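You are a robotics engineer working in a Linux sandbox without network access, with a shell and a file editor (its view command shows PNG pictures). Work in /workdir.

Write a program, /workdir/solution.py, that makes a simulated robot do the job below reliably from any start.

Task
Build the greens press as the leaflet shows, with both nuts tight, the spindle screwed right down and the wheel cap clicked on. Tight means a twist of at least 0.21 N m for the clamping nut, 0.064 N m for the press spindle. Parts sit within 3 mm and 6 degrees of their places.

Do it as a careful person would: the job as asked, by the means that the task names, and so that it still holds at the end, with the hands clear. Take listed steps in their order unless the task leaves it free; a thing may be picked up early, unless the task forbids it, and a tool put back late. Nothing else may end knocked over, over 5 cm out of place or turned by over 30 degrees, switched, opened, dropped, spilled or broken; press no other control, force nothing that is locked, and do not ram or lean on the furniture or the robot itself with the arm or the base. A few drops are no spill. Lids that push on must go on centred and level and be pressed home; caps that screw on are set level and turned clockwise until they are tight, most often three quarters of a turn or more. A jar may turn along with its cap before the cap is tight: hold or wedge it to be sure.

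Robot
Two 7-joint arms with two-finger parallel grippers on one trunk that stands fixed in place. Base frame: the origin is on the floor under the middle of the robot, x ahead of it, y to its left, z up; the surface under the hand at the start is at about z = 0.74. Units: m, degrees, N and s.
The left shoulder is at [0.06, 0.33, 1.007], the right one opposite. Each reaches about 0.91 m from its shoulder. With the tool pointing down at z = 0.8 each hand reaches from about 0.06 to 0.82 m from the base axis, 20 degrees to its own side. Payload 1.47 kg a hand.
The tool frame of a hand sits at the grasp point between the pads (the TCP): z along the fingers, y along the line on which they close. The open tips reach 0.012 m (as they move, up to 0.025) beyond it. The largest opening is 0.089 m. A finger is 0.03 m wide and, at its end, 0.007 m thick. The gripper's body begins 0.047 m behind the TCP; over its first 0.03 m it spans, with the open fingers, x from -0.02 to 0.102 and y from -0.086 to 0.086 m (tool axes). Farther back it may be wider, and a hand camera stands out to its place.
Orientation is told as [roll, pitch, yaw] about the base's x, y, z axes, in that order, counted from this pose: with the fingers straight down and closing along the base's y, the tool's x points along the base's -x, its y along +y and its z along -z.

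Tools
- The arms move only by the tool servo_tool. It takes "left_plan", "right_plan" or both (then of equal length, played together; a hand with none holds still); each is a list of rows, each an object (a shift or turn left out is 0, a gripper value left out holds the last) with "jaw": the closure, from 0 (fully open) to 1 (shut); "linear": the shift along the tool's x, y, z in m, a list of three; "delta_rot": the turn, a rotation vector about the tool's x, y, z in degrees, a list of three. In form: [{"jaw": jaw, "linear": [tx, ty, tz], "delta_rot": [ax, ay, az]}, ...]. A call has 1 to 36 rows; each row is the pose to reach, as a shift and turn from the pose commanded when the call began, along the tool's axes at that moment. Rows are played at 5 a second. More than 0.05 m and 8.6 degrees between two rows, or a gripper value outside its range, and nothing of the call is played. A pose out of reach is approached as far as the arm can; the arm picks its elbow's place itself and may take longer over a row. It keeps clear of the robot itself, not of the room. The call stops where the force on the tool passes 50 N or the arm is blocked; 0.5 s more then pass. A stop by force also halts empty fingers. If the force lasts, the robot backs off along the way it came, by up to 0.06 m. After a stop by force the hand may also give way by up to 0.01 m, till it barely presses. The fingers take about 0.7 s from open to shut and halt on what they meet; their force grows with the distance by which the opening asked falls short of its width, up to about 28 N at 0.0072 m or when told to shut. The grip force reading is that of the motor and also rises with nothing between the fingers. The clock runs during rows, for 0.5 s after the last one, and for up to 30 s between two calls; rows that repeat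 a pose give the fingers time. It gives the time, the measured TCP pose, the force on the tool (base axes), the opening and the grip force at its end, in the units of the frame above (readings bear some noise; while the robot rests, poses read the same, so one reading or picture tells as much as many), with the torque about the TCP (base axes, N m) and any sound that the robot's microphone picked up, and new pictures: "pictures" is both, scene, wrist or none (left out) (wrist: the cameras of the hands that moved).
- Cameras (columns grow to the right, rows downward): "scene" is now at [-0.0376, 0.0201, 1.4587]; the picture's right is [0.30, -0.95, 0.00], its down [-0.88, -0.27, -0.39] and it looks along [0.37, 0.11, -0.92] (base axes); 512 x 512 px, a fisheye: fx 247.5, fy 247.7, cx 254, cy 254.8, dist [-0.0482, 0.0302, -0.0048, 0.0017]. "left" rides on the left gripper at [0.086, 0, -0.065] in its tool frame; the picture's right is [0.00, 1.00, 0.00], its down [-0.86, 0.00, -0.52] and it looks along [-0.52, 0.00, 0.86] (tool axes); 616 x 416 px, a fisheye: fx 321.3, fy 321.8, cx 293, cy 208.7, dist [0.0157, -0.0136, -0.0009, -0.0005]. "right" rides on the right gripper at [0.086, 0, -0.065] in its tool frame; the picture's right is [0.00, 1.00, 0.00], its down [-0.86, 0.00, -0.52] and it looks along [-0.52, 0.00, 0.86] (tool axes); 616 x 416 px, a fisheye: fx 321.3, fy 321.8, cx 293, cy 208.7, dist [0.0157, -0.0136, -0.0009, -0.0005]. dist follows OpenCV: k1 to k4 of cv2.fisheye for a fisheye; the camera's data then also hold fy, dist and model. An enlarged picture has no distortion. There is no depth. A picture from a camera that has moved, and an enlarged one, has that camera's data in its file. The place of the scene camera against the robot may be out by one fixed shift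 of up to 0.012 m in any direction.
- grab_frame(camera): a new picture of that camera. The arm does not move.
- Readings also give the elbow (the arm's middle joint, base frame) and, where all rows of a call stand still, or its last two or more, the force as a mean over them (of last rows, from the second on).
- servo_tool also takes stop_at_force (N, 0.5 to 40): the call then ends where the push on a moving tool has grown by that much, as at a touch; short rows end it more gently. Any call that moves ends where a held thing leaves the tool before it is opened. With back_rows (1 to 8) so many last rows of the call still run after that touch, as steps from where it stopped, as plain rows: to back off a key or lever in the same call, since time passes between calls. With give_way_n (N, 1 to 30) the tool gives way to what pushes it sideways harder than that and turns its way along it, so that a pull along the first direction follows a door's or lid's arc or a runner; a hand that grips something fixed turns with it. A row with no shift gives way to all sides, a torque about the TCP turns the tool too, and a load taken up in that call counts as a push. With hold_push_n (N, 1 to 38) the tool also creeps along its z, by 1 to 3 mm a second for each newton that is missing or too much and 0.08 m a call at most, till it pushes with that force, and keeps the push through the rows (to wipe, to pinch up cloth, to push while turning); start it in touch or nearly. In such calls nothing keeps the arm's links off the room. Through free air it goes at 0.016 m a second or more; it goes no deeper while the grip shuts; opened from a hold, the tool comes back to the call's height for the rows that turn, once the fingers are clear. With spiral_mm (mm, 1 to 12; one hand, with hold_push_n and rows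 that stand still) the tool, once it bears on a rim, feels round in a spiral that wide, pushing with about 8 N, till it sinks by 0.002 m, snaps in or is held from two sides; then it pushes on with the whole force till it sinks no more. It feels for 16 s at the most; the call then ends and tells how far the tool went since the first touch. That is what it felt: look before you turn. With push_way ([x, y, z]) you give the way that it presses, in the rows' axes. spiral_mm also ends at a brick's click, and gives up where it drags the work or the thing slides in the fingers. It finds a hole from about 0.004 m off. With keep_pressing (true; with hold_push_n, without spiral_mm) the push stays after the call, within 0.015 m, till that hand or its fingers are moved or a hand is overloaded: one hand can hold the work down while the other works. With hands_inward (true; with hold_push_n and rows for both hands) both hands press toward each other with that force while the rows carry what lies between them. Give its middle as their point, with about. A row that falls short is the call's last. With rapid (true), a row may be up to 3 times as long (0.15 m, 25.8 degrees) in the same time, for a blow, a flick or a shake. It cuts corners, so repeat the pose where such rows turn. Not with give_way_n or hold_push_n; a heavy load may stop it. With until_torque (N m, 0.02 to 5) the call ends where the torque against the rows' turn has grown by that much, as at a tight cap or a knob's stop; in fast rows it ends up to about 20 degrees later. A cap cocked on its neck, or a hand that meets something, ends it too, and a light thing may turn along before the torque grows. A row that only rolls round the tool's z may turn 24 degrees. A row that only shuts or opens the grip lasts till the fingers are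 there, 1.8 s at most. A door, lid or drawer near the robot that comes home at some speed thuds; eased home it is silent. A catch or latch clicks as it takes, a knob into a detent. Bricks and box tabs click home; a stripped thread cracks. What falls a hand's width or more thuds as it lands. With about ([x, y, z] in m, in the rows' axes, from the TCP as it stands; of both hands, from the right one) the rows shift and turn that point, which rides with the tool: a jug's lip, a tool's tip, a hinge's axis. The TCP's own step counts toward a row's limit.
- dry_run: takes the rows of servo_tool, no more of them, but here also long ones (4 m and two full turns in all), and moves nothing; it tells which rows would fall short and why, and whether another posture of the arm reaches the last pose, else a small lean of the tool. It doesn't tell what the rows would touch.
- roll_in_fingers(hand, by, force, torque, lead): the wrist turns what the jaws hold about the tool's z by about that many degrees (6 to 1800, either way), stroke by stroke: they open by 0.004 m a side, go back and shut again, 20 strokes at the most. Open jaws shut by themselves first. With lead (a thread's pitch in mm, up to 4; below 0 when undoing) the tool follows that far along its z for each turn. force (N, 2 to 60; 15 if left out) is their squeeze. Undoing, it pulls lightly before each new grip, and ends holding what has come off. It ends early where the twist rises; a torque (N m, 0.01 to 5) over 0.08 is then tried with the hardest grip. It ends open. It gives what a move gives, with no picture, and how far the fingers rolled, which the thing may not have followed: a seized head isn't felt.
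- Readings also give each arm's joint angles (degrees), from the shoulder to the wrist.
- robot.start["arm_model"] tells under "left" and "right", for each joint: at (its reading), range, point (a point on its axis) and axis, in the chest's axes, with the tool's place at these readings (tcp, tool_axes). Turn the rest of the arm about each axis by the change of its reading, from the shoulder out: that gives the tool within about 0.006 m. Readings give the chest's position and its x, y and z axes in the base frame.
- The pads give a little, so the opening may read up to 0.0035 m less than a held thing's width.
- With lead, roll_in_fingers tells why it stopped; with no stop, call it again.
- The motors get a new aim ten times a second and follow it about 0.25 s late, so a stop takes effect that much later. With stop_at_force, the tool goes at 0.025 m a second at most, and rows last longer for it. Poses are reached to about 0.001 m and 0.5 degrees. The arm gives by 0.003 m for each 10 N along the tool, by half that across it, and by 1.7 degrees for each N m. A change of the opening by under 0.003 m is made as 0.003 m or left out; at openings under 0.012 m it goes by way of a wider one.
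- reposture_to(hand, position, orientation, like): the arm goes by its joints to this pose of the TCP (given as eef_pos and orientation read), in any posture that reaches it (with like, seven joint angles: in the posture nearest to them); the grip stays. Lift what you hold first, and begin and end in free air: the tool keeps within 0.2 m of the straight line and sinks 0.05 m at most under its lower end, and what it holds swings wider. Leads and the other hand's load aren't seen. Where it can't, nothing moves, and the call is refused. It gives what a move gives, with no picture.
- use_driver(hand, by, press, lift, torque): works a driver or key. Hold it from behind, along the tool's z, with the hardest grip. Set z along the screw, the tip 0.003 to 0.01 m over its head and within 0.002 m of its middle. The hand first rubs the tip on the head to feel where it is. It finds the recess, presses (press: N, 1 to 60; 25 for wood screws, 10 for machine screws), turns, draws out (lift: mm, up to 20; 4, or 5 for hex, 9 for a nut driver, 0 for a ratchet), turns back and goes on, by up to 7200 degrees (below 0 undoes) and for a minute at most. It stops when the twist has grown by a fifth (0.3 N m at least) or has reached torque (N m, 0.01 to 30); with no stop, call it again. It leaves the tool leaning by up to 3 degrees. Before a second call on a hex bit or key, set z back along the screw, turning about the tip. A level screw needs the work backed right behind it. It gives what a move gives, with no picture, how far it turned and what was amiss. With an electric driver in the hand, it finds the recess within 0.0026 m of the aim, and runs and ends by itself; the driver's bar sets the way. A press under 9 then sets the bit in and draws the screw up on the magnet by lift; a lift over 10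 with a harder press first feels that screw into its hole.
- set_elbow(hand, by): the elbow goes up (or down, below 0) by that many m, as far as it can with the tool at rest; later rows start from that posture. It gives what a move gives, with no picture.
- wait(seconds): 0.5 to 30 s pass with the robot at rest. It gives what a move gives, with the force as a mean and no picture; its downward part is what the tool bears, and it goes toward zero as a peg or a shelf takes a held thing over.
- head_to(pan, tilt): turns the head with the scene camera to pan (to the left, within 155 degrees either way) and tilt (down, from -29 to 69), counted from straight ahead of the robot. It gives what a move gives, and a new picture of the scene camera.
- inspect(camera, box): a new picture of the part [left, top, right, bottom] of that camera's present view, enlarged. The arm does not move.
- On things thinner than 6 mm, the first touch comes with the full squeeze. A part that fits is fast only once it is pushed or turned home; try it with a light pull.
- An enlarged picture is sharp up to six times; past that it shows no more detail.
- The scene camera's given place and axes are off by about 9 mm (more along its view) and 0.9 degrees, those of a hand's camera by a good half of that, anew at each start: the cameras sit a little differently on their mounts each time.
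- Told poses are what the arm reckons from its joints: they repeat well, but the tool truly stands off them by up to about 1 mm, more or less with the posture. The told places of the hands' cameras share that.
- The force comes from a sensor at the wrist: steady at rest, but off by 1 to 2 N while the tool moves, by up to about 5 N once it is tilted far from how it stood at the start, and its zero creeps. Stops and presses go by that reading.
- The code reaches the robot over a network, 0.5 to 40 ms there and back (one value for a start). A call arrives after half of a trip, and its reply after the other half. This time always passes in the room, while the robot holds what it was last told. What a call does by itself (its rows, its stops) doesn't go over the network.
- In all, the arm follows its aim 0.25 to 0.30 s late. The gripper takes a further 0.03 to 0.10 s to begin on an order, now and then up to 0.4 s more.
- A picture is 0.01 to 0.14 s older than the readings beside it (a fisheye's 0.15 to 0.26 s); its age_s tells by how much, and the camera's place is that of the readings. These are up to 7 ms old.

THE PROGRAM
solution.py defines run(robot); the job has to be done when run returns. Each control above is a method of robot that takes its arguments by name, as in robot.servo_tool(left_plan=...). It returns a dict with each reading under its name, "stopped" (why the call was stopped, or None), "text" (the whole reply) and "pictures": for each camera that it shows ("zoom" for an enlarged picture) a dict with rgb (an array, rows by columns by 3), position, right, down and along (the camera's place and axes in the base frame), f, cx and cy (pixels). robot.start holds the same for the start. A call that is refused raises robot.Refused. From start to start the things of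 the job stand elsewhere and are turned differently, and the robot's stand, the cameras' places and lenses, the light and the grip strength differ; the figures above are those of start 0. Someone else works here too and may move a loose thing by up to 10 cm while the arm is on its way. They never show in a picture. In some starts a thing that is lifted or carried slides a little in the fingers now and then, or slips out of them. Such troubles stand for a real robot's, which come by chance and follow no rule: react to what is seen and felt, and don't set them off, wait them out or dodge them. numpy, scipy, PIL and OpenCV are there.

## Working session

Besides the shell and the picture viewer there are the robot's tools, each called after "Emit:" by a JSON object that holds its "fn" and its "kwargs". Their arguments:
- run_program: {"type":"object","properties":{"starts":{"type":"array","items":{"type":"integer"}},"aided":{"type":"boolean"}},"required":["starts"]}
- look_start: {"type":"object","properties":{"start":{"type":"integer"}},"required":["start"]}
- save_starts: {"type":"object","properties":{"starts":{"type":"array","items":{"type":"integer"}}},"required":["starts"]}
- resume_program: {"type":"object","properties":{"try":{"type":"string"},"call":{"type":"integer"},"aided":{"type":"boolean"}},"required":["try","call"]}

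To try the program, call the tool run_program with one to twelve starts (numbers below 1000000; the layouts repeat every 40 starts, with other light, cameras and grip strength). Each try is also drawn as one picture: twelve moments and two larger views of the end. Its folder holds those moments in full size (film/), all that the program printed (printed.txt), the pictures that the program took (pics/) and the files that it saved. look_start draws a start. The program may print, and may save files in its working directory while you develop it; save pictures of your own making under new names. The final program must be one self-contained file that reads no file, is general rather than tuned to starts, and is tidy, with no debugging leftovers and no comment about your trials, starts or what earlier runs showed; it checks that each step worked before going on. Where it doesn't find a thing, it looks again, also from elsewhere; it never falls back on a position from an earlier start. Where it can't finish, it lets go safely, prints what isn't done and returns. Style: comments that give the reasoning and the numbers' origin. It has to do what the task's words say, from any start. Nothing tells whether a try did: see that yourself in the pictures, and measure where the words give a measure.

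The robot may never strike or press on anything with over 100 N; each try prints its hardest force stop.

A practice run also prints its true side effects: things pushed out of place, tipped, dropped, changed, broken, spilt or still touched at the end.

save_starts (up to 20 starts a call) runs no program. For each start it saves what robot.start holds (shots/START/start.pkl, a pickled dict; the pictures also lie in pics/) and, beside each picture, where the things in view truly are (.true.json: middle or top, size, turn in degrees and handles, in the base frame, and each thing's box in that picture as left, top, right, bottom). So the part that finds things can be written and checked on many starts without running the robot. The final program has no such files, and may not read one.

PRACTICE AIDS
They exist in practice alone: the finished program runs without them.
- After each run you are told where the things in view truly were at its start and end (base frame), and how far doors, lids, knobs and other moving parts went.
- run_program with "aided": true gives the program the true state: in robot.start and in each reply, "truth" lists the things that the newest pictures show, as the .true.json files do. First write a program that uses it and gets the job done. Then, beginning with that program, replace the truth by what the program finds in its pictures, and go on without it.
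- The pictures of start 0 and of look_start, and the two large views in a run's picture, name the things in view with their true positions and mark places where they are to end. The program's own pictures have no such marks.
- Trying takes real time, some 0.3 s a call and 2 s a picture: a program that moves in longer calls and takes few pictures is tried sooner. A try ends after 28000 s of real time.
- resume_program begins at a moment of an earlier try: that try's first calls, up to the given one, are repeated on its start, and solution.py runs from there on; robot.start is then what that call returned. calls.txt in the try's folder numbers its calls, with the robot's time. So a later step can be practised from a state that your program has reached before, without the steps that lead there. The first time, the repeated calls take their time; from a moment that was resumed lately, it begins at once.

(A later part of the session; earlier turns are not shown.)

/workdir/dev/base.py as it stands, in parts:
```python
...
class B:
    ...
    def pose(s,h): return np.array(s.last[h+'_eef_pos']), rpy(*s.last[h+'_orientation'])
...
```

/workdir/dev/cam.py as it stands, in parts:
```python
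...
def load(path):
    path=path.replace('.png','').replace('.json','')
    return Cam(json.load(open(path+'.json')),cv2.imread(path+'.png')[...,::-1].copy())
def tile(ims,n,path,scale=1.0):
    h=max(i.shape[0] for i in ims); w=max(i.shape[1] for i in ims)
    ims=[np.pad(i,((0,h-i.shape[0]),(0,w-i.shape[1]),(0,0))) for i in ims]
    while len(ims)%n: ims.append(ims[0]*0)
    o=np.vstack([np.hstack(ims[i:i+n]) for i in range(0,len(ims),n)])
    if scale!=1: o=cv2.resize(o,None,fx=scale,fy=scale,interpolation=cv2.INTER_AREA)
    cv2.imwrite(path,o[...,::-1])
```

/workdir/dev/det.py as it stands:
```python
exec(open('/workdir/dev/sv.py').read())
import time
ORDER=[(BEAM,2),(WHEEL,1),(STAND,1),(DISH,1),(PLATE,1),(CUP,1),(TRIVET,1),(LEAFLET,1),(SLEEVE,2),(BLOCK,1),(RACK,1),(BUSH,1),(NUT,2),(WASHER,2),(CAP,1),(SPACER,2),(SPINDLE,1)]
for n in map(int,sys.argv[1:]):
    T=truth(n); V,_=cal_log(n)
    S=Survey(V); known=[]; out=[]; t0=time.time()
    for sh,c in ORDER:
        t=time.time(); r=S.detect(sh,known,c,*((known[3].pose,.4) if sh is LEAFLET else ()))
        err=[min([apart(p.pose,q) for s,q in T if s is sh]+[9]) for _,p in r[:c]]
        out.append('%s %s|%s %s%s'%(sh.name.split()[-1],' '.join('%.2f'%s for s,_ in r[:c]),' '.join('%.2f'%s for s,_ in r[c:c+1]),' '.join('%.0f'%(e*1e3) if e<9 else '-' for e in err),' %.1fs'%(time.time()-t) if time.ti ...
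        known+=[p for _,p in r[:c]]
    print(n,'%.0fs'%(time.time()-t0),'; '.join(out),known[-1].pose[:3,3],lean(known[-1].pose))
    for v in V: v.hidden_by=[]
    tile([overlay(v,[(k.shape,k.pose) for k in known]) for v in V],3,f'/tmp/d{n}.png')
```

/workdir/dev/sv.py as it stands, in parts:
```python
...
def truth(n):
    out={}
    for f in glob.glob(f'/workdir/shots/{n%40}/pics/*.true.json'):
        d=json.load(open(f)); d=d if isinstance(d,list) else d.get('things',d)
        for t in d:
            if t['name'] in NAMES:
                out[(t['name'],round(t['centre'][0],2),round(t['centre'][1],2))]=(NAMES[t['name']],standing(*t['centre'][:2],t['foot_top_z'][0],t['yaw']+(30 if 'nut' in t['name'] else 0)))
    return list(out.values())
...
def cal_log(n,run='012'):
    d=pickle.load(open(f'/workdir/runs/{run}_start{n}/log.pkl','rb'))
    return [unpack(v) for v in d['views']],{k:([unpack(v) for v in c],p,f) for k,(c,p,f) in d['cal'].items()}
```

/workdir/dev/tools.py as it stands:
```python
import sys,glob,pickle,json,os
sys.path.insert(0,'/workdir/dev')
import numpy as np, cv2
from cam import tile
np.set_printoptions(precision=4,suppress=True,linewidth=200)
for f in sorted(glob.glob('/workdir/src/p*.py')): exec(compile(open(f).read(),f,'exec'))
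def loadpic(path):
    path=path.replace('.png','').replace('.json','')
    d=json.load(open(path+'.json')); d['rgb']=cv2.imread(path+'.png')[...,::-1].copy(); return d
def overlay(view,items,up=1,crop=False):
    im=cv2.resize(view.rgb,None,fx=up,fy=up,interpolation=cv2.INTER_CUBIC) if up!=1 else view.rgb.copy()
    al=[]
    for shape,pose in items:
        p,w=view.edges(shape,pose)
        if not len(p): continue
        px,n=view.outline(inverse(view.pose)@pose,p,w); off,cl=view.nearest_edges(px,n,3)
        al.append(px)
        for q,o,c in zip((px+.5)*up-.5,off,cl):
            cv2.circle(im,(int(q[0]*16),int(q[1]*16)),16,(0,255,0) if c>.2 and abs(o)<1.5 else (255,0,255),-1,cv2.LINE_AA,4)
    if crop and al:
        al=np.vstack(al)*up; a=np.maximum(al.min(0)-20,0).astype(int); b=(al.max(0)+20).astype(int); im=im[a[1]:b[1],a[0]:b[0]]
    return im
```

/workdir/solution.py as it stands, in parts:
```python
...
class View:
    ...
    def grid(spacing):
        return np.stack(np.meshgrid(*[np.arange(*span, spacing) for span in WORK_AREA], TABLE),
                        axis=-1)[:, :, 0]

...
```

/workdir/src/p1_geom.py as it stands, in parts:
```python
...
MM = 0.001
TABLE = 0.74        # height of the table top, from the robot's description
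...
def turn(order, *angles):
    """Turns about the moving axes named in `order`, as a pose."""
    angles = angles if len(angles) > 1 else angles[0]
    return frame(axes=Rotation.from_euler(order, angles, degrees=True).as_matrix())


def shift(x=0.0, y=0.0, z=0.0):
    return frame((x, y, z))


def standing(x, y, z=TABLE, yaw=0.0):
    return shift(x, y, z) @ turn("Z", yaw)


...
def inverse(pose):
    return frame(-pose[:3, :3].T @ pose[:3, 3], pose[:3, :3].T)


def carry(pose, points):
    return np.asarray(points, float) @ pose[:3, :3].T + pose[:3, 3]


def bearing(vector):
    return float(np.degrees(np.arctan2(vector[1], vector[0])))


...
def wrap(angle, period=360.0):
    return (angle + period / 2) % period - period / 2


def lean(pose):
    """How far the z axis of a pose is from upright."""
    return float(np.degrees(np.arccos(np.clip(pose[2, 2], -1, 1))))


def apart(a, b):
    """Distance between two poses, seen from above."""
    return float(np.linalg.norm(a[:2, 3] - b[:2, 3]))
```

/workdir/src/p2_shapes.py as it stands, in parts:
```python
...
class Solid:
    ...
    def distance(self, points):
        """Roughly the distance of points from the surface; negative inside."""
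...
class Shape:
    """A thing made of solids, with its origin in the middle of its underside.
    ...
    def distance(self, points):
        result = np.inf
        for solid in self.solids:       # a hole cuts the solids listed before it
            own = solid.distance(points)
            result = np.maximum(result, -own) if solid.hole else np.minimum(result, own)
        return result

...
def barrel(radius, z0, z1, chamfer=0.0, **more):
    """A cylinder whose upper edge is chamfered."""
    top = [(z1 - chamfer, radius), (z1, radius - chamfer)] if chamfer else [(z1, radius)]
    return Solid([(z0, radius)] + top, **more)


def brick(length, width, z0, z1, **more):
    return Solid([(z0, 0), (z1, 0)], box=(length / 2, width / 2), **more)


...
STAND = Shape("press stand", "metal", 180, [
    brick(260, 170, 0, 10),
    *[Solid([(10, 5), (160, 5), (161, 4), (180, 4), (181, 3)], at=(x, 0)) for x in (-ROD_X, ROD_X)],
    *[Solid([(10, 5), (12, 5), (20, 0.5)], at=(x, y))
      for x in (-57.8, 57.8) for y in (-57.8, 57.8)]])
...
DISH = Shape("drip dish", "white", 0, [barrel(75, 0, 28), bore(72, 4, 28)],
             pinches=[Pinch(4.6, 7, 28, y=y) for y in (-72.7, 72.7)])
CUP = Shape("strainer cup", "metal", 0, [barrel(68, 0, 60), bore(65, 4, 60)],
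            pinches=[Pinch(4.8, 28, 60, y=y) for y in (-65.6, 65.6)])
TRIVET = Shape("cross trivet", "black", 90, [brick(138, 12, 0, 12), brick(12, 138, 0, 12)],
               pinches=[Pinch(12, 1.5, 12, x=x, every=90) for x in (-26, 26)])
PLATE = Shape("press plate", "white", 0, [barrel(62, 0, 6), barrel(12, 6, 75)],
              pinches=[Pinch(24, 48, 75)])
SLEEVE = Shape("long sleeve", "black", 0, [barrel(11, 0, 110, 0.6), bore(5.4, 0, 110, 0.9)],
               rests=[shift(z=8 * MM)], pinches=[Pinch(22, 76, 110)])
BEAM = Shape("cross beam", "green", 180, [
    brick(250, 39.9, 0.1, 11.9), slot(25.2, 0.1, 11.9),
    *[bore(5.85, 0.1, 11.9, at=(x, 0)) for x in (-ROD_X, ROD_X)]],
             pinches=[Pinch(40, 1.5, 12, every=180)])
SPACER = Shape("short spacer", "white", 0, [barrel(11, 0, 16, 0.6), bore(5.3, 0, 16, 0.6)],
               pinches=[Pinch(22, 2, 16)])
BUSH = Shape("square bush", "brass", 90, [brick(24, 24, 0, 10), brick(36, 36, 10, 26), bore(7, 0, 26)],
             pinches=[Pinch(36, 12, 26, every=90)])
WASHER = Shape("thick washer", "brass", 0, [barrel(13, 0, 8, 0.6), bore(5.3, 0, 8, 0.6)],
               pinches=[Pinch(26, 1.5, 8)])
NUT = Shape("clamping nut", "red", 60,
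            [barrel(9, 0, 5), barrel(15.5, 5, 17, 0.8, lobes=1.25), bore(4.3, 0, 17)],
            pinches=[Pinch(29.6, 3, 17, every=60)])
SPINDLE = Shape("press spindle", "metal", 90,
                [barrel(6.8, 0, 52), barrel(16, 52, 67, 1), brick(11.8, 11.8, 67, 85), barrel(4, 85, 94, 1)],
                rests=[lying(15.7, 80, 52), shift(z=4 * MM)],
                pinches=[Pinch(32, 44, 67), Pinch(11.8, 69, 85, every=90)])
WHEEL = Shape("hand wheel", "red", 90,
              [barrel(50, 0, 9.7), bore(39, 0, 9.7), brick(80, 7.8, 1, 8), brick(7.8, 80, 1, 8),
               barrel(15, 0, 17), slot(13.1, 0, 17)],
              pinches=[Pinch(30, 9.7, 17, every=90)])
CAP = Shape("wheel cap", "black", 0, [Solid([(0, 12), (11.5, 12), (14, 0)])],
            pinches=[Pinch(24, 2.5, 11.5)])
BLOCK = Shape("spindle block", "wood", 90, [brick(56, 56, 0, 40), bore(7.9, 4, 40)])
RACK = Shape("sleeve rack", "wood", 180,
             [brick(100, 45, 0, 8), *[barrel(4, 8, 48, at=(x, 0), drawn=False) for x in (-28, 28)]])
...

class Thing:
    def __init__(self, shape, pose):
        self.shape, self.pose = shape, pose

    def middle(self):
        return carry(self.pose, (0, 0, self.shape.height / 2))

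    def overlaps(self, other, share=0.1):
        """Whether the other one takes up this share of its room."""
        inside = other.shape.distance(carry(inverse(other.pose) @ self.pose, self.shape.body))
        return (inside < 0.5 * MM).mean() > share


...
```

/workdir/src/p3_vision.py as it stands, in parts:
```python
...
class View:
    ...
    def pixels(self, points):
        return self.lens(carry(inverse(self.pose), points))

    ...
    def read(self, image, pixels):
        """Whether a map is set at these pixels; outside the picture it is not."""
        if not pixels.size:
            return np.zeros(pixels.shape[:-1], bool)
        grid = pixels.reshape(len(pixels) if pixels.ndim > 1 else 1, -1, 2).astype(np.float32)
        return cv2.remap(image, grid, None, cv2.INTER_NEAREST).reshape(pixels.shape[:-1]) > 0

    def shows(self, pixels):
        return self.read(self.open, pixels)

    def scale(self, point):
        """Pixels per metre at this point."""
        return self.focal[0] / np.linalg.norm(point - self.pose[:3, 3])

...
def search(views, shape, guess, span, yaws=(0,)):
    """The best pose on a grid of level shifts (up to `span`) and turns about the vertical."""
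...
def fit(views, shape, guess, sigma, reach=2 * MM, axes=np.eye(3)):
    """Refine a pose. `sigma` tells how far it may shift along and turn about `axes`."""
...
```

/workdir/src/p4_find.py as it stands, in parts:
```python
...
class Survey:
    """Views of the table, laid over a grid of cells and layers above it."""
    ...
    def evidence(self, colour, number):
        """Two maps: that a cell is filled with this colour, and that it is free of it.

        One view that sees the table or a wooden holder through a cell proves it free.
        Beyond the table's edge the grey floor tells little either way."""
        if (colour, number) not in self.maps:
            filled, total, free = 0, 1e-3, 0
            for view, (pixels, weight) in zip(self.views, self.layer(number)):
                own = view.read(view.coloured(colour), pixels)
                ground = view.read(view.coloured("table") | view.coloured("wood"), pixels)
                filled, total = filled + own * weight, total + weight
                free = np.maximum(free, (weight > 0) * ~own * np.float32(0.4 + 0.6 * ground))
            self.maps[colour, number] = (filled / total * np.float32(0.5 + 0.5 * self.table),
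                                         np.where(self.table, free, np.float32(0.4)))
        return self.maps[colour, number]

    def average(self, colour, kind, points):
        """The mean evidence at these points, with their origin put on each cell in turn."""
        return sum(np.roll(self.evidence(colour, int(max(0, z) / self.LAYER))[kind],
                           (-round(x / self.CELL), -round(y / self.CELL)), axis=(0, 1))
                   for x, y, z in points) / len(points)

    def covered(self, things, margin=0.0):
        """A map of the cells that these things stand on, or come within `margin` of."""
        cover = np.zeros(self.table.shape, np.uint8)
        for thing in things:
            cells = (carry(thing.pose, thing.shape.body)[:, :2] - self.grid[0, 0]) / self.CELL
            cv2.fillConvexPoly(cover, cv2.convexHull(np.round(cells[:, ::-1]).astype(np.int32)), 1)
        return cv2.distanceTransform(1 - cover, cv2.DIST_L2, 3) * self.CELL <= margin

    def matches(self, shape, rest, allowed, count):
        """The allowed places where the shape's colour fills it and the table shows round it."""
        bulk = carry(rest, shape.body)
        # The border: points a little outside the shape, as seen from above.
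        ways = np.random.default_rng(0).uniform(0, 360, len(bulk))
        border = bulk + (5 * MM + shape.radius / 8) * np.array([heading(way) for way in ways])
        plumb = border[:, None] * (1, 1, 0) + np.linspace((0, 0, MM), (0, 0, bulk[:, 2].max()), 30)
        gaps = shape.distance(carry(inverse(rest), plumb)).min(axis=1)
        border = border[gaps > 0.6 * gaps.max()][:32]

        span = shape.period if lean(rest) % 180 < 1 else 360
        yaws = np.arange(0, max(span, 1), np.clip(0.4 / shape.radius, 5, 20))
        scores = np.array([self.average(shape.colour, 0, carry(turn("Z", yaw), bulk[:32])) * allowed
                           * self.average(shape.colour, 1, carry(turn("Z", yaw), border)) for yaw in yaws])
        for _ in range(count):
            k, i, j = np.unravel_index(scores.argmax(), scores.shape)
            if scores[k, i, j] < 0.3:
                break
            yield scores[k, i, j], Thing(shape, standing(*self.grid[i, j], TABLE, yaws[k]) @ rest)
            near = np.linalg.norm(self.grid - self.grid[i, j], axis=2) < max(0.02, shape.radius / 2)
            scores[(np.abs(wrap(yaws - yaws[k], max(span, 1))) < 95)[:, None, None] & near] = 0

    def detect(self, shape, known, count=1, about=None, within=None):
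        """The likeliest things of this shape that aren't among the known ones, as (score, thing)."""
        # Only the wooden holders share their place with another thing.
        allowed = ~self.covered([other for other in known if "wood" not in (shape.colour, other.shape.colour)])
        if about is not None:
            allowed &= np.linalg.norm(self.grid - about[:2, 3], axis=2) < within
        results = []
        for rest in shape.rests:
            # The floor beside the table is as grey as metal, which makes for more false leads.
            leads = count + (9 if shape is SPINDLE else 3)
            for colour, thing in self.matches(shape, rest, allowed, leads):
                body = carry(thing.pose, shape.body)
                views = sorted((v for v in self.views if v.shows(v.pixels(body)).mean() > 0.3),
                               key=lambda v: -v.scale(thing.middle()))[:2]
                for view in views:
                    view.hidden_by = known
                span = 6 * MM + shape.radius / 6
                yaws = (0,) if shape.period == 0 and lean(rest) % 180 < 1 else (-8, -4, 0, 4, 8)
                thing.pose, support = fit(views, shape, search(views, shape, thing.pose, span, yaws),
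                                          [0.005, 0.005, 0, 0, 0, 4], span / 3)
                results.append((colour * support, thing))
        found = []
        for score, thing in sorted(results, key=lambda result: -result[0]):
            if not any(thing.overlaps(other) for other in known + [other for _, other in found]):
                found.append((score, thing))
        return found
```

View /tmp/v.png

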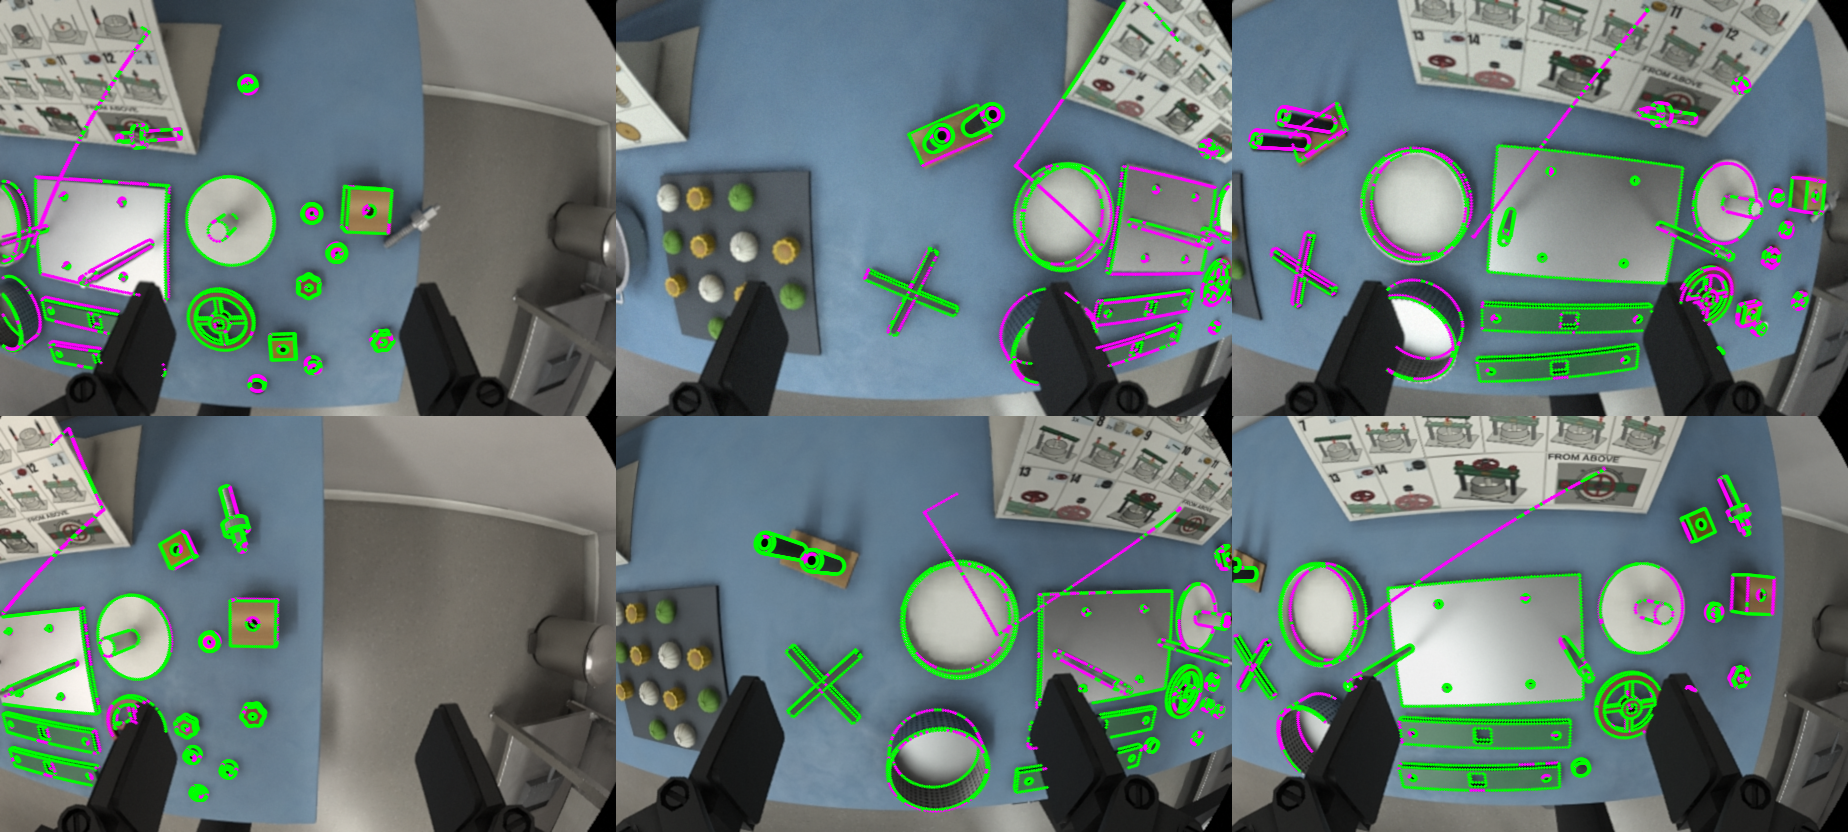

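```bash
cd /workdir; python3 - <<'E'
p='src/p4_find.py'; s=open(p).read()
a=s.index('    def covered(self'); b=s.index('    def matches(self')
s=s[:a]+'''    def room(self, things):
        """A map of how far each cell is from these things, up to 0.1 m."""
        room = np.full(self.table.shape, 0.1)
        for thing in things:
            near = np.abs(self.grid - thing.middle()[:2]).max(axis=2) < thing.shape.radius + 0.1
            floor = np.insert(self.grid[near], 2, TABLE + 2 * MM, axis=1)
            room[near] = np.minimum(room[near], thing.shape.distance(carry(inverse(thing.pose), floor)))
        return room

'''+s[b:]
s=s.replace('''~self.covered([other for other in known if "wood" not in (shape.colour, other.shape.colour)])''','''self.room([other for other in known if other.shape.colour != "wood"]) > 0''')
open(p,'w').write(s)
p='src/p2_shapes.py'; s=open(p).read()
a=s.index('RACK = Shape'); b=s.index('class Thing')
s=s[:a]+'''# The part of the rack that one sleeve stands on.
PEG = Shape("rack peg", "wood", 0, [barrel(32, 0, 8), barrel(4, 8, 48)])
# An A3 page that leans back by 30 degrees, away from the robot. Of its base only the front is seen.
LEAFLET = Shape("leaflet", "metal", 180,
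                [brick(40, 420, 0, 3), brick(192, 418, 0, 3, at=(77, 0), drawn=False),
                 brick(60, 418, 3, 260, at=(11, 0), drawn=False, slant=0.577)],
                rests=[turn("Z", -90)])


'''+s[b:]
open(p,'w').write(s)
E
sed -i 's/(RACK,1),//' dev/det.py
python3 dev/det.py 41 43 46 | sed 's/.*leaflet/leaflet/' & python3 dev/det.py 47 42| sed 's/.*leaflet/leaflet/'; wait; python3 -c "
import cv2,numpy as np
f=lambda i:np.hstack([i[:416,:616],i[416:,616:1232]])
cv2.imwrite('/tmp/v.png',cv2.resize(np.vstack([f(cv2.imread('/tmp/d%d.png'%n)) for n in (41,42,47)]),None,fx=.7,fy=.7,interpolation=cv2.INTER_AREA))"
```

```text
leaflet 0.73| -; sleeve 0.38 0.37|0.29 4 5 3.1s; block 0.81|0.24 -; bush 0.67|0.23 2; nut 0.66 0.62| 1 149 2.4s; washer 0.53 0.50|0.23 1 1; cap 0.52|0.50 -; spacer 0.61 0.57|0.10 0 2; spindle 0.28|0.27 - 12.9s [0.6701 0.6875 0.7467] 80.0
leaflet 0.60| -; sleeve 0.63 0.32|0.20 1 2 3.1s; block 0.82|0.23 -; bush 0.65|0.22 0; nut 0.76 0.75| 104 1 2.4s; washer 0.70 0.51| 1 11; cap 0.55| -; spacer 0.63 0.31| 1 365; spindle 0.47|0.38 - 14.0s [0.818  0.0307 0.744 ] 1.2074182697257333e-06
leaflet 0.80| -; sleeve 0.68 0.56|0.33 2 1 3.1s; block 0.55|0.30 -; bush 0.70|0.25 2; nut 0.78 0.70| 103 2 2.4s; washer 0.58 0.57|0.24 2 2; cap 0.77|0.31 -; spacer 0.71 0.48|0.32 2 2; spindle 0.59|0.36 - 11.6s [ 0.9051 -0.1261  0.7467] 80.0
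leaflet 0.80|0.38 -; sleeve 0.63 0.58|0.17 2 3 3.1s; block 0.92| -; bush 0.57|0.23 1; nut 0.90 0.88| 76 2 2.4s; washer 0.78 0.62|0.26 2 1; cap 0.60|0.19 -; spacer 0.71 0.60|0.33 2 1; spindle 0.65|0.49 - 10.6s [ 0.6096 -0.3261  0.7467] 80.0
leaflet 0.91| -; sleeve 0.68 0.63|0.31 1 1 3.0s; block 0.57|0.27 -; bush 0.78|0.22 1; nut 0.86 0.77| 67 1 2.1s; washer 0.85 0.82| 2 1; cap 0.70|0.52 -; spacer 0.79 0.76|0.19 2 1; spindle 0.80|0.46 - 12.2s [ 0.7128 -0.2036  0.744 ] 8.537736462515939e-07
```

View /tmp/v.png

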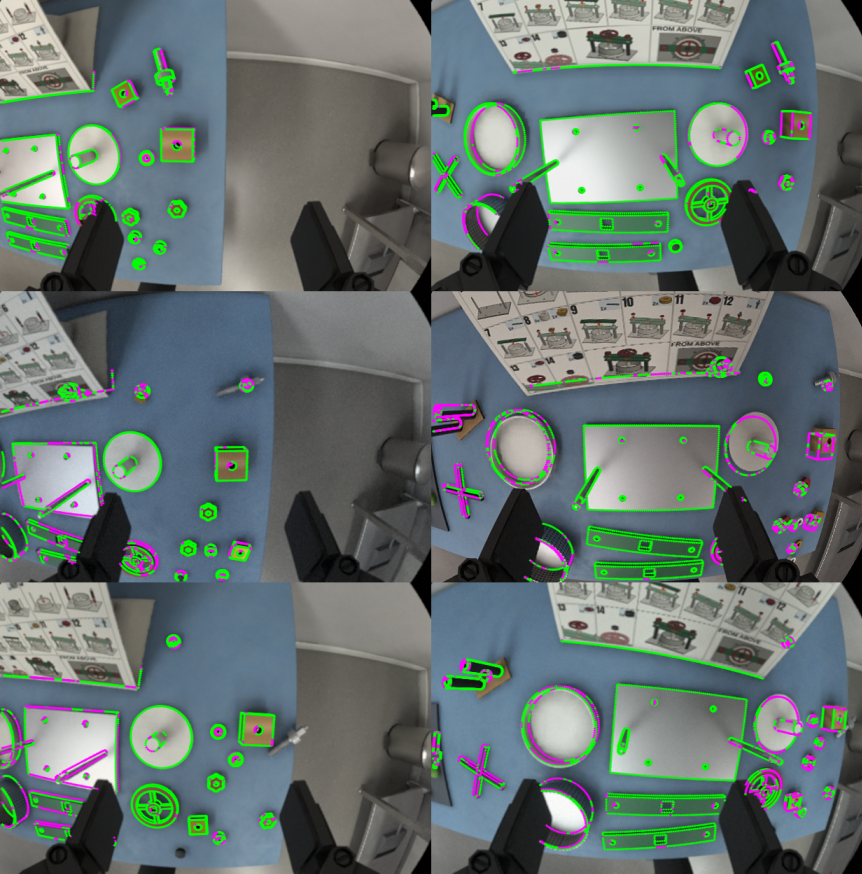

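```bash
cd /workdir; cat > /tmp/t.py <<'E'
exec(open('/workdir/dev/sv.py').read())
V,_=cal_log(47); S=Survey(V); known=[]
for sh,c in [(BEAM,2),(WHEEL,1),(STAND,1),(DISH,1),(PLATE,1),(CUP,1),(TRIVET,1),(LEAFLET,1),(SLEEVE,2),(BLOCK,1),(BUSH,1),(NUT,2),(WASHER,2),(SPACER,2)]:
    r=S.detect(sh,known,c); known+=[p for _,p in r[:c]]
    if sh in (SLEEVE,LEAFLET): print([(round(s,2),t.pose[:2,3].round(3)) for s,t in r])
print([(round(s,2),t.pose[:2,3].round(3)) for s,t in S.detect(CAP,known)])
al=S.room([k for k in known if k.shape.colour!='wood'])>0
for s,t in S.matches(SPINDLE,SPINDLE.rests[0],al,30): print(round(s,2),t.middle().round(3),round(bearing(t.pose[:3,2])))
f,fr=S.evidence('metal',1)
cv2.imwrite('/tmp/v.png',cv2.resize((np.vstack([f,fr*al])[::-1,::-1]*255).astype(np.uint8),None,fx=1.3,fy=1.3))
E
python3 /tmp/t.py
```

```text
[(np.float32(0.73), array([0.852, 0.116]))]
[(np.float32(0.38), array([0.781, 0.519])), (np.float32(0.37), array([0.806, 0.471])), (np.float32(0.29), array([0.741, 0.802])), (np.float32(0.23), array([ 0.439, -0.17 ])), (np.float32(0.17), array([0.822, 0.451]))]
[(np.float32(0.52), array([0.799, 0.507])), (np.float32(0.5), array([ 0.438, -0.169])), (np.float32(0.37), array([0.821, 0.452]))]
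0.76 [0.627 0.687 0.755] 180
0.75 [0.725 0.699 0.755] -160
0.75 [0.737 0.86  0.755] -80
0.74 [0.8   0.491 0.755] 120
0.72 [ 0.825 -0.097  0.755] 120
0.72 [ 0.695 -0.372  0.755] 120
0.72 [0.804 0.48  0.755] -80
0.72 [0.736 0.752 0.755] -100
0.69 [0.587 0.322 0.755] 180
0.68 [0.739 0.82  0.755] -80
0.67 [0.566 0.538 0.755] -40
0.67 [0.708 0.69  0.755] 0
0.67 [ 0.716 -0.393  0.755] 140
0.67 [0.602 0.687 0.755] 180
0.67 [0.479 0.893 0.755] 80
0.66 [ 1.037 -0.307  0.755] 120
0.66 [0.818 0.464 0.755] -60
0.66 [0.883 0.325 0.755] 0
0.66 [ 0.696 -0.379  0.755] -40
0.65 [0.527 0.687 0.755] 180
0.65 [0.727 0.917 0.755] -120
0.65 [0.495 0.693 0.755] 120
0.64 [0.452 0.307 0.755] -80
0.64 [0.747 0.222 0.755] -80
0.64 [0.903 0.322 0.755] 0
0.64 [0.661 0.701 0.755] -140
0.64 [0.493 0.925 0.755] 0
0.63 [0.711 0.938 0.755] -40
0.63 [0.595 0.526 0.755] 160
0.63 [0.591 0.55  0.755] -100
```

View /tmp/v.png

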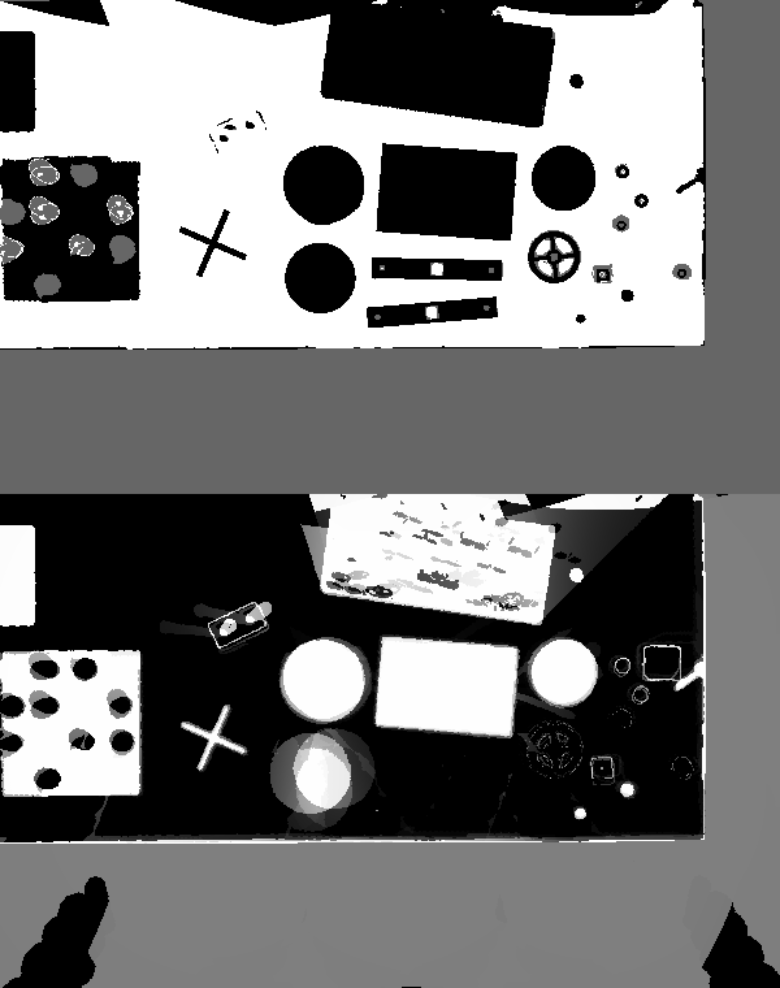

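```bash
cd /workdir; python3 - <<'E'
p='src/p4_find.py'; s=open(p).read()
s=s.replace('''            self.maps[colour, number] = (filled / total * np.float32(0.5 + 0.5 * self.table),
                                         np.where(self.table, free, np.float32(0.4)))''','''            self.maps[colour, number] = (filled / total * np.float32(0.7 + 0.3 * self.table),
                                         np.where(self.table, free, np.float32(0.8)))''')
s=s.replace('''        scores = np.array([self.average(shape.colour, 0, carry(turn("Z", yaw), bulk[:32])) * allowed
                           * self.average(shape.colour, 1, carry(turn("Z", yaw), border)) for yaw in yaws])
''','''        # Squaring the border's share tells a whole thing from the rim of a larger one.
        scores = np.array([self.average(shape.colour, 0, carry(turn("Z", yaw), bulk[:32])) * allowed
                           * self.average(shape.colour, 1, carry(turn("Z", yaw), border)) ** 2 for yaw in yaws])
''')
s=s.replace('''if scores[k, i, j] < 0.3:''','''if scores[k, i, j] < 0.2:''')
s=s.replace('''!= "wood"]) > 0
''','''!= "wood"]) > 0
        allowed &= cv2.dilate(self.table, np.ones((9, 9))) > 0
''')
open(p,'w').write(s)
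E
cat > /tmp/t.py <<'E'
exec(open('/workdir/dev/sv.py').read())
V,_=cal_log(47); S=Survey(V); known=[]
for sh,c in [(BEAM,2),(WHEEL,1),(STAND,1),(DISH,1),(PLATE,1),(CUP,1),(TRIVET,1),(LEAFLET,1),(SLEEVE,2),(BLOCK,1),(BUSH,1),(NUT,2),(WASHER,2),(SPACER,2)]:
    if sh is SLEEVE:
        print([p[:2,3] for s,p in truth(47) if s is SLEEVE])
        for s,t in S.matches(sh,sh.rests[0],S.table>0,5): print(round(s,2),t.middle().round(3))
        for k in (known[:-1],known): print([(round(s,2),t.pose[:2,3].round(3)) for s,t in S.detect(sh,k,c)])
    r=S.detect(sh,known,c); known+=[p for _,p in r[:c]]
al=S.room([k for k in known if k.shape.colour!='wood'])>0
for s,t in S.matches(SPINDLE,SPINDLE.rests[0],al&(S.table>0),8): print(round(s,2),t.middle().round(3),round(bearing(t.pose[:3,2])))
print([(round(s,2),t.middle().round(3)) for s,t in S.detect(SPINDLE,known)])
E
python3 /tmp/t.py
```

```text
[array([0.785, 0.517]), array([0.808, 0.466])]
0.8 [0.785 0.517 0.803]
0.73 [0.805 0.465 0.803]
0.57 [0.578 0.53  0.803]
0.54 [ 0.435 -0.173  0.803]
0.49 [0.553 0.54  0.803]
[(np.float32(0.36), array([0.781, 0.519])), (np.float32(0.34), array([0.806, 0.471])), (np.float32(0.23), array([ 0.439, -0.17 ])), (np.float32(0.13), array([0.59 , 0.525])), (np.float32(0.1), array([0.544, 0.547]))]
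[(np.float32(0.36), array([0.781, 0.519])), (np.float32(0.34), array([0.806, 0.471])), (np.float32(0.23), array([ 0.439, -0.17 ])), (np.float32(0.13), array([0.59 , 0.525])), (np.float32(0.1), array([0.544, 0.547]))]
0.76 [ 1.037 -0.307  0.755] 120
0.74 [0.8   0.491 0.755] 120
0.73 [ 0.695 -0.372  0.755] 120
0.72 [ 0.825 -0.097  0.755] 120
0.72 [0.804 0.48  0.755] -80
0.7 [ 0.725 -0.399  0.755] 160
0.69 [0.587 0.322 0.755] 180
0.68 [ 0.7   -0.405  0.755] 0
[(np.float32(0.42), array([ 1.038, -0.303,  0.755])), (np.float32(0.29), array([ 0.718, -0.396,  0.755])), (np.float32(0.24), array([0.473, 0.85 , 0.791])), (np.float32(0.23), array([0.804, 0.5  , 0.755])), (np.float32(0.23), array([ 0.721, -0.186,  0.791])), (np.float32(0.19), array([ 0.699, -0.053,  0.791])), (np.float32(0.18), array([0.59 , 0.013, 0.791])), (np.float32(0.17), array([0.581, 0.329, 0.755])), (np.float32(0.13), array([ 0.749, -0.166,  0.791])), (np.float32(0.13), array([ 0.738, -0.057,  0.791])), (np.float32(0.13), array([0.376, 0.591, 0.755])), (np.float32(0.11), array([0.484, 0.704, 0.791])), (np.float32(0.06), array([0.367, 0.538, 0.755]))]
```

```bash
cd /workdir; python3 - <<'E'
p='src/p4_find.py'; s=open(p).read()
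a=s.index('        span = shape.period if lean(rest)')
s=s[:a]+'''        span = max(1, shape.period) if lean(rest) % 180 < 1 else 360
        size = np.linalg.norm(bulk[:, :2], axis=1).max()
        yaws = np.arange(0, span, np.clip(0.5 / size, 5, 20))
        # Squaring the border's share tells a whole thing from the rim of a larger one.
        scores = np.array([self.average(shape.colour, 0, carry(turn("Z", yaw), bulk[:32])) * allowed
                           * self.average(shape.colour, 1, carry(turn("Z", yaw), border)) ** 2 for yaw in yaws])
        for _ in range(count):
            k, i, j = np.unravel_index(scores.argmax(), scores.shape)
            if scores[k, i, j] < 0.2:
                break
            yield scores[k, i, j], Thing(shape, standing(*self.grid[i, j], TABLE, yaws[k]) @ rest)
            near = np.linalg.norm(self.grid - self.grid[i, j], axis=2) < max(0.02, size / 2)
            scores[(np.abs(wrap(yaws - yaws[k], span)) < 95)[:, None, None] & near] = 0

    def detect(self, shape, known, about, within):
        """Likely things of this shape, besides the known ones, as (score, thing); the best first."""
        # Only the wooden block shares its place with another thing.
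        allowed = ((self.room([other for other in known if other.shape is not BLOCK]) > 0)
                   & (cv2.dilate(self.table, np.ones((9, 9))) > 0)
                   & (np.linalg.norm(self.grid - about[:2], axis=2) < within))
        results = []
        for rest in shape.rests:
            # The floor beside the table is as grey as metal, which makes for more false leads.
            for colour, thing in self.matches(shape, rest, allowed, 10 if shape is SPINDLE else 5):
                body = carry(thing.pose, shape.body)
                view = max(self.views, key=lambda v: v.scale(thing.middle()) * v.shows(v.pixels(body)).mean())
                view.hidden_by = known
                span = 6 * MM + max(shape.radius, shape.height * np.sin(np.radians(lean(rest)))) / 8
                thing.pose, support = fit(
                    [view], shape, search([view], shape, thing.pose, span, thing.likely_turns(8)),
                    [0.005, 0.005, 0, 0, 0, 4], span / 3)
                results.append((colour * support, thing))
        found = []
        for score, thing in sorted(results, key=lambda result: -result[0]):
            if not any(thing.overlaps(other) for other in known + [other for _, other in found]):
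                found.append((score, thing))
        return found

'''
open(p,'w').write(s)
p='src/p2_shapes.py'; s=open(p).read()
s=s.replace('''    def overlaps(self''','''    def likely_turns(self, most):
        """The turns about the vertical that are worth trying in a search."""
        upright_and_round = self.shape.period == 0 and abs(self.pose[2, 2]) > 0.99
        return (0,) if upright_and_round else np.arange(-most, most + 1, 4)

    def overlaps(self''')
open(p,'w').write(s)
E
cat > dev/det.py <<'E'
exec(open('/workdir/dev/sv.py').read())
import time
ORDER=[(BEAM,2),(WHEEL,1),(STAND,1),(DISH,1),(PLATE,1),(CUP,1),(TRIVET,1),(LEAFLET,1),(SLEEVE,2),(BLOCK,1),(BUSH,1),(NUT,2),(WASHER,2),(CAP,1),(SPACER,2),(SPINDLE,1)]
for n in map(int,sys.argv[1:]):
    T=truth(n); V,_=cal_log(n)
    S=Survey(V); known=[]; out=[]; t0=time.time()
    for sh,c in ORDER:
        t=time.time(); r=S.detect(sh,known,*((known[3].pose[:3,3],.4) if sh is LEAFLET else (np.zeros(3),1.0)))
        err=[min([apart(p.pose,q) for s,q in T if s is sh]+[9]) for _,p in r[:c]]
        out.append('%s %s|%s %s%s'%(sh.name.split()[-1],' '.join('%.2f'%s for s,_ in r[:c]),' '.join('%.2f'%s for s,_ in r[c:c+1]),' '.join('%.0f'%(e*1e3) if e<9 else '-' for e in err),' %.1fs'%(time.time()-t) if time.time()-t>3 else ''))
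        known+=[p for _,p in r[:c]]
        if sh is SLEEVE: known+=[Thing(PEG,shift(z=-.008)@p.pose) for _,p in r[:c]]
    print(n,'%.0fs'%(time.time()-t0),'; '.join(out),known[-1].middle(),round(bearing(known[-1].pose[:3,2])))
    for v in V: v.hidden_by=[]
    tile([overlay(v,[(k.shape,k.pose) for k in known]) for v in V],3,f'/tmp/d{n}.png')
E
python3 dev/det.py 41 43 46 & python3 dev/det.py 47 42; wait
```

```text
47 29s beam 0.87 0.84| 1 2; wheel 0.86| 1; stand 0.85|0.46 1; dish 0.59|0.18 2; plate 0.93|0.30 1; cup 0.34|0.11 2; trivet 0.74|0.20 2; leaflet 0.91|0.21 -; sleeve 0.73 0.62|0.26 1 2; block 0.91| -; bush 0.62|0.18 1; nut 0.75 0.71|0.09 2 148; washer 0.72 0.64|0.10 1 2; cap 0.83| -; spacer 0.75 0.64|0.14 0 2; spindle 0.28|0.26 - 8.7s [0.6086 0.6934 0.7548] 173
42 29s beam 0.89 0.89| 5 7; wheel 0.77| 2; stand 0.85|0.37 6; dish 0.77|0.19 7; plate 0.93|0.35 1; cup 0.50|0.14 8; trivet 0.50|0.17 1; leaflet 0.56| -; sleeve 0.84 0.73|0.18 1 2; block 0.81| -; bush 0.67|0.16 2; nut 0.77 0.69| 1 104; washer 0.70 0.57| 1 1; cap 0.74|0.24 -; spacer 0.68 0.32|0.31 1 365; spindle 0.47|0.47 - 8.1s [ 0.8408 -0.0189  0.7548] 146
41 29s beam 0.91 0.90| 1 1; wheel 0.83| 3; stand 0.84|0.42 1; dish 0.78|0.25 3; plate 0.81|0.24 2; cup 0.33|0.04 17; trivet 0.84|0.12 2; leaflet 0.62| -; sleeve 0.61 0.18|0.16 2 199; block 0.69| -; bush 0.62|0.16 2; nut 0.87 0.76| 1 103; washer 0.68 0.67| 2 2; cap 0.79|0.16 -; spacer 0.66 0.61|0.09 1 2; spindle 0.64|0.35 - 8.6s [ 0.8609 -0.1403  0.7548] -163
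43 27s beam 0.94 0.89| 2 1; wheel 0.86| 2; stand 0.82|0.37 1; dish 0.72|0.23 4; plate 0.78|0.32 1; cup 0.54|0.18 3; trivet 0.79|0.16 1; leaflet 0.59| -; sleeve 0.83 0.76|0.30 2 3; block 0.98| -; bush 0.79|0.22 1; nut 0.87 0.85| 1 76; washer 0.79 0.76| 2 1; cap 0.74|0.31 -; spacer 0.74 0.69|0.00 2 1; spindle 0.68|0.37 - 6.4s [ 0.5627 -0.3241  0.7548] 178
46 27s beam 0.93 0.92| 1 0; wheel 0.87| 2; stand 0.85|0.38 1; dish 0.78|0.22 1; plate 0.93|0.35 2; cup 0.58|0.12 2; trivet 0.84|0.15 1; leaflet 0.93| -; sleeve 0.62 0.49|0.17 1 1; block 0.58| -; bush 0.84|0.23 1; nut 0.78 0.74| 67 1; washer 0.85 0.84| 1 1; cap 0.82|0.16 -; spacer 0.76 0.73|0.51 1 2; spindle 0.77|0.52 - 7.7s [ 0.7127 -0.2036  0.791 ] 0
```

```bash
cd /workdir; python3 - <<'E'
import pickle,numpy as np
np.set_printoptions(precision=3,suppress=True)
s=pickle.load(open('shots/0/start.pkl','rb'))
m=s['arm_model']['left']
for k,v in m.items():
    if k=='joints':
        for j in v: print(j)
    else: print(k,v)
E
ls runs/00[4-9]*/printed.txt; grep -h -i "tilt\|reach" runs/00[4-9]*/printed.txt | head -40
```

```text
at [35.08, -8.55, 5.41, 111.83, 0.85, 76.58, -139.75]
range [[-175.0, 175.0], [-116.0, 118.0], [-175.0, 175.0], [-3.0, 181.0], [-175.0, 175.0], [-95.0, 178.0], [-175.0, 175.0]]
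point [[0.06, 0.33, 0.0], [0.06, 0.33, 0.0], [0.0243, 0.355, 0.2897], [0.0638, 0.3213, 0.2975], [0.3311, 0.0936, 0.2941], [0.3311, 0.0936, 0.2941], [0.3893, 0.0444, 0.1972]]
axis [[0.0, 0.0, -1.0], [0.5747, 0.8184, 0.0], [0.1217, -0.0855, -0.9889], [0.6484, 0.7612, 0.014], [-0.7429, 0.6285, 0.2303], [0.6458, 0.7635, -0.0004], [-0.0012, 0.0015, 1.0]]
slides [False, False, False, False, False, False, False]
tcp [0.3895, 0.0442, 0.0474]
tool_axes [[-1.0, -0.0004, -0.0012], [-0.0004, 1.0, -0.0015], [0.0012, -0.0015, -1.0]]
runs/004_start0/printed.txt
runs/005_start0/printed.txt
runs/006_start0/printed.txt
runs/007_start0/printed.txt
runs/008_start0/printed.txt
runs/009_start13/printed.txt
dict_keys(['stopped', 'text', 't', 'left_eef_pos', 'left_orientation', 'left_contact_force', 'left_moment', 'left_width', 'left_grasp_force', 'left_joint angles', 'left_elbow', 'right_eef_pos', 'right_orientation', 'right_contact_force', 'right_moment', 'right_width', 'right_grasp_force', 'right_joint angles', 'right_elbow', 'chest position', 'chest axes', 'head pan, tilt', 'truth', 'pictures', 'arm_model'])
{'name': 'press stand', 'centre': [0.522, 0.128, 0.83], 'size': [0.26, 0.17, 0.181], 'yaw': -89.0, 'tilt': 0, 'foot_top_z': [0.74, 0.921]}
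{'name': 'drip dish', 'centre': [0.534, 0.387, 0.754], 'size': [0.15, 0.15, 0.028], 'yaw': -93.0, 'tilt': 0, 'foot_top_z': [0.74, 0.768]}
{'name': 'cross trivet', 'centre': [0.377, 0.611, 0.746], 'size': [0.138, 0.138, 0.012], 'yaw': -143.0, 'tilt': 0, 'foot_top_z': [0.74, 0.752]}
{'name': 'strainer cup', 'centre': [0.351, 0.409, 0.77], 'size': [0.136, 0.136, 0.06], 'yaw': 3.0, 'tilt': 0, 'foot_top_z': [0.74, 0.8]}
{'name': 'press plate', 'centre': [0.535, -0.085, 0.777], 'size': [0.124, 0.124, 0.075], 'yaw': -90.0, 'tilt': 0, 'foot_top_z': [0.74, 0.815]}
{'name': 'long sleeve', 'centre': [0.672, 0.543, 0.803], 'size': [0.022, 0.022, 0.11], 'yaw': -100.0, 'tilt': 0, 'foot_top_z': [0.748, 0.858]}
{'name': 'cross beam', 'centre': [0.301, 0.194, 0.746], 'size': [0.25, 0.04, 0.012], 'yaw': -87.0, 'tilt': 0, 'foot_top_z': [0.74, 0.752]}
{'name': 'short spacer', 'centre': [0.509, -0.303, 0.748], 'size': [0.022, 0.022, 0.016], 'yaw': -29.0, 'tilt': 0, 'foot_top_z': [0.74, 0.756]}
{'name': 'thick washer', 'centre': [0.322, -0.235, 0.744], 'size': [0.026, 0.026, 0.008], 'yaw': 175.0, 'tilt': 0, 'foot_top_z': [0.74, 0.748]}
{'name': 'long sleeve', 'centre': [0.662, 0.488, 0.803], 'size': [0.022, 0.022, 0.11], 'yaw': -100.0, 'tilt': 0, 'foot_top_z': [0.748, 0.858]}
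{'name': 'cross beam', 'centre': [0.385, 0.185, 0.746], 'size': [0.25, 0.04, 0.012], 'yaw': -89.0, 'tilt': 0, 'foot_top_z': [0.74, 0.752]}
{'name': 'short spacer', 'centre': [0.403, -0.224, 0.748], 'size': [0.022, 0.022, 0.016], 'yaw': -129.0, 'tilt': 0, 'foot_top_z': [0.74, 0.756]}
{'name': 'thick washer', 'centre': [0.344, -0.302, 0.744], 'size': [0.026, 0.026, 0.008], 'yaw': 20.0, 'tilt': 0, 'foot_top_z': [0.74, 0.748]}
{'name': 'square bush', 'centre': [0.272, 0.026, 0.753], 'size': [0.036, 0.036, 0.026], 'yaw': 69.0, 'tilt': 0, 'foot_top_z': [0.74, 0.766]}
{'name': 'hand wheel', 'centre': [0.394, -0.107, 0.749], 'size': [0.1, 0.1, 0.018], 'yaw': 25.0, 'tilt': 0, 'foot_top_z': [0.74, 0.758]}
{'name': 'clamping nut', 'centre': [0.495, -0.234, 0.748], 'size': [0.032, 0.032, 0.017], 'yaw': -36.0, 'tilt': 0, 'foot_top_z': [0.74, 0.757]}
head pan, tilt: [17.3, 67.3]
head pan, tilt: [12.0, 40.1]
head pan, tilt: [17.3, 67.3]
head pan, tilt: [17.3, 67.3]
head pan, tilt: [17.3, 67.3]
{'stopped': None, 'text': 'left hand would fall short: row 2 (row 2: the arm is stretched; short by 0.14 m and 0.0 degrees; no clear posture reaches the last pose from here)', 'left hand would fall short': 'row 2 (row 2: the arm is stretched; short by 0.14 m and 0.0 degrees; no clear posture reaches the last pose from here)', 'pictures': {}}
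{'stopped': None, 'text': 'every row is in reach', 'every row is in reach': '', 'pictures': {}}
0 0.95 0.74 0.6332 every row is in reach
0 0.95 0.745 0.638 every row is in reach
0 0.95 0.75 0.6427 every row is in reach
0 0.95 0.755 0.6475 every row is in reach
0 0.95 0.76 0.6523 right hand would fall short: row 1 (row 1: joint 1 at its end (1 is at the shoulder); short by 0.004 m and 0.0 degrees; no clear posture reaches the last pose from here; it does with the tool turned by [0.0, -15.0, 0.0] degrees about the base axes)
0 0.8 0.77 0.6353 every row is in reach
0 0.8 0.775 0.6403 every row is in reach
0 0.8 0.78 0.6452 every row is in reach
0 0.8 0.785 0.6502 every row is in reach
45 0.8 0.915 0.6325 every row is in reach
45 0.8 0.92 0.6374 every row is in reach
45 0.8 0.925 0.6424 every row is in reach
45 0.8 0.93 0.6474 every row is in reach
45 0.8 0.935 0.6523 right hand would fall short: row 1 (row 1: the arm is stretched; short by 0.004 m and 0.0 degrees; no clear posture reaches the last pose from here)
```

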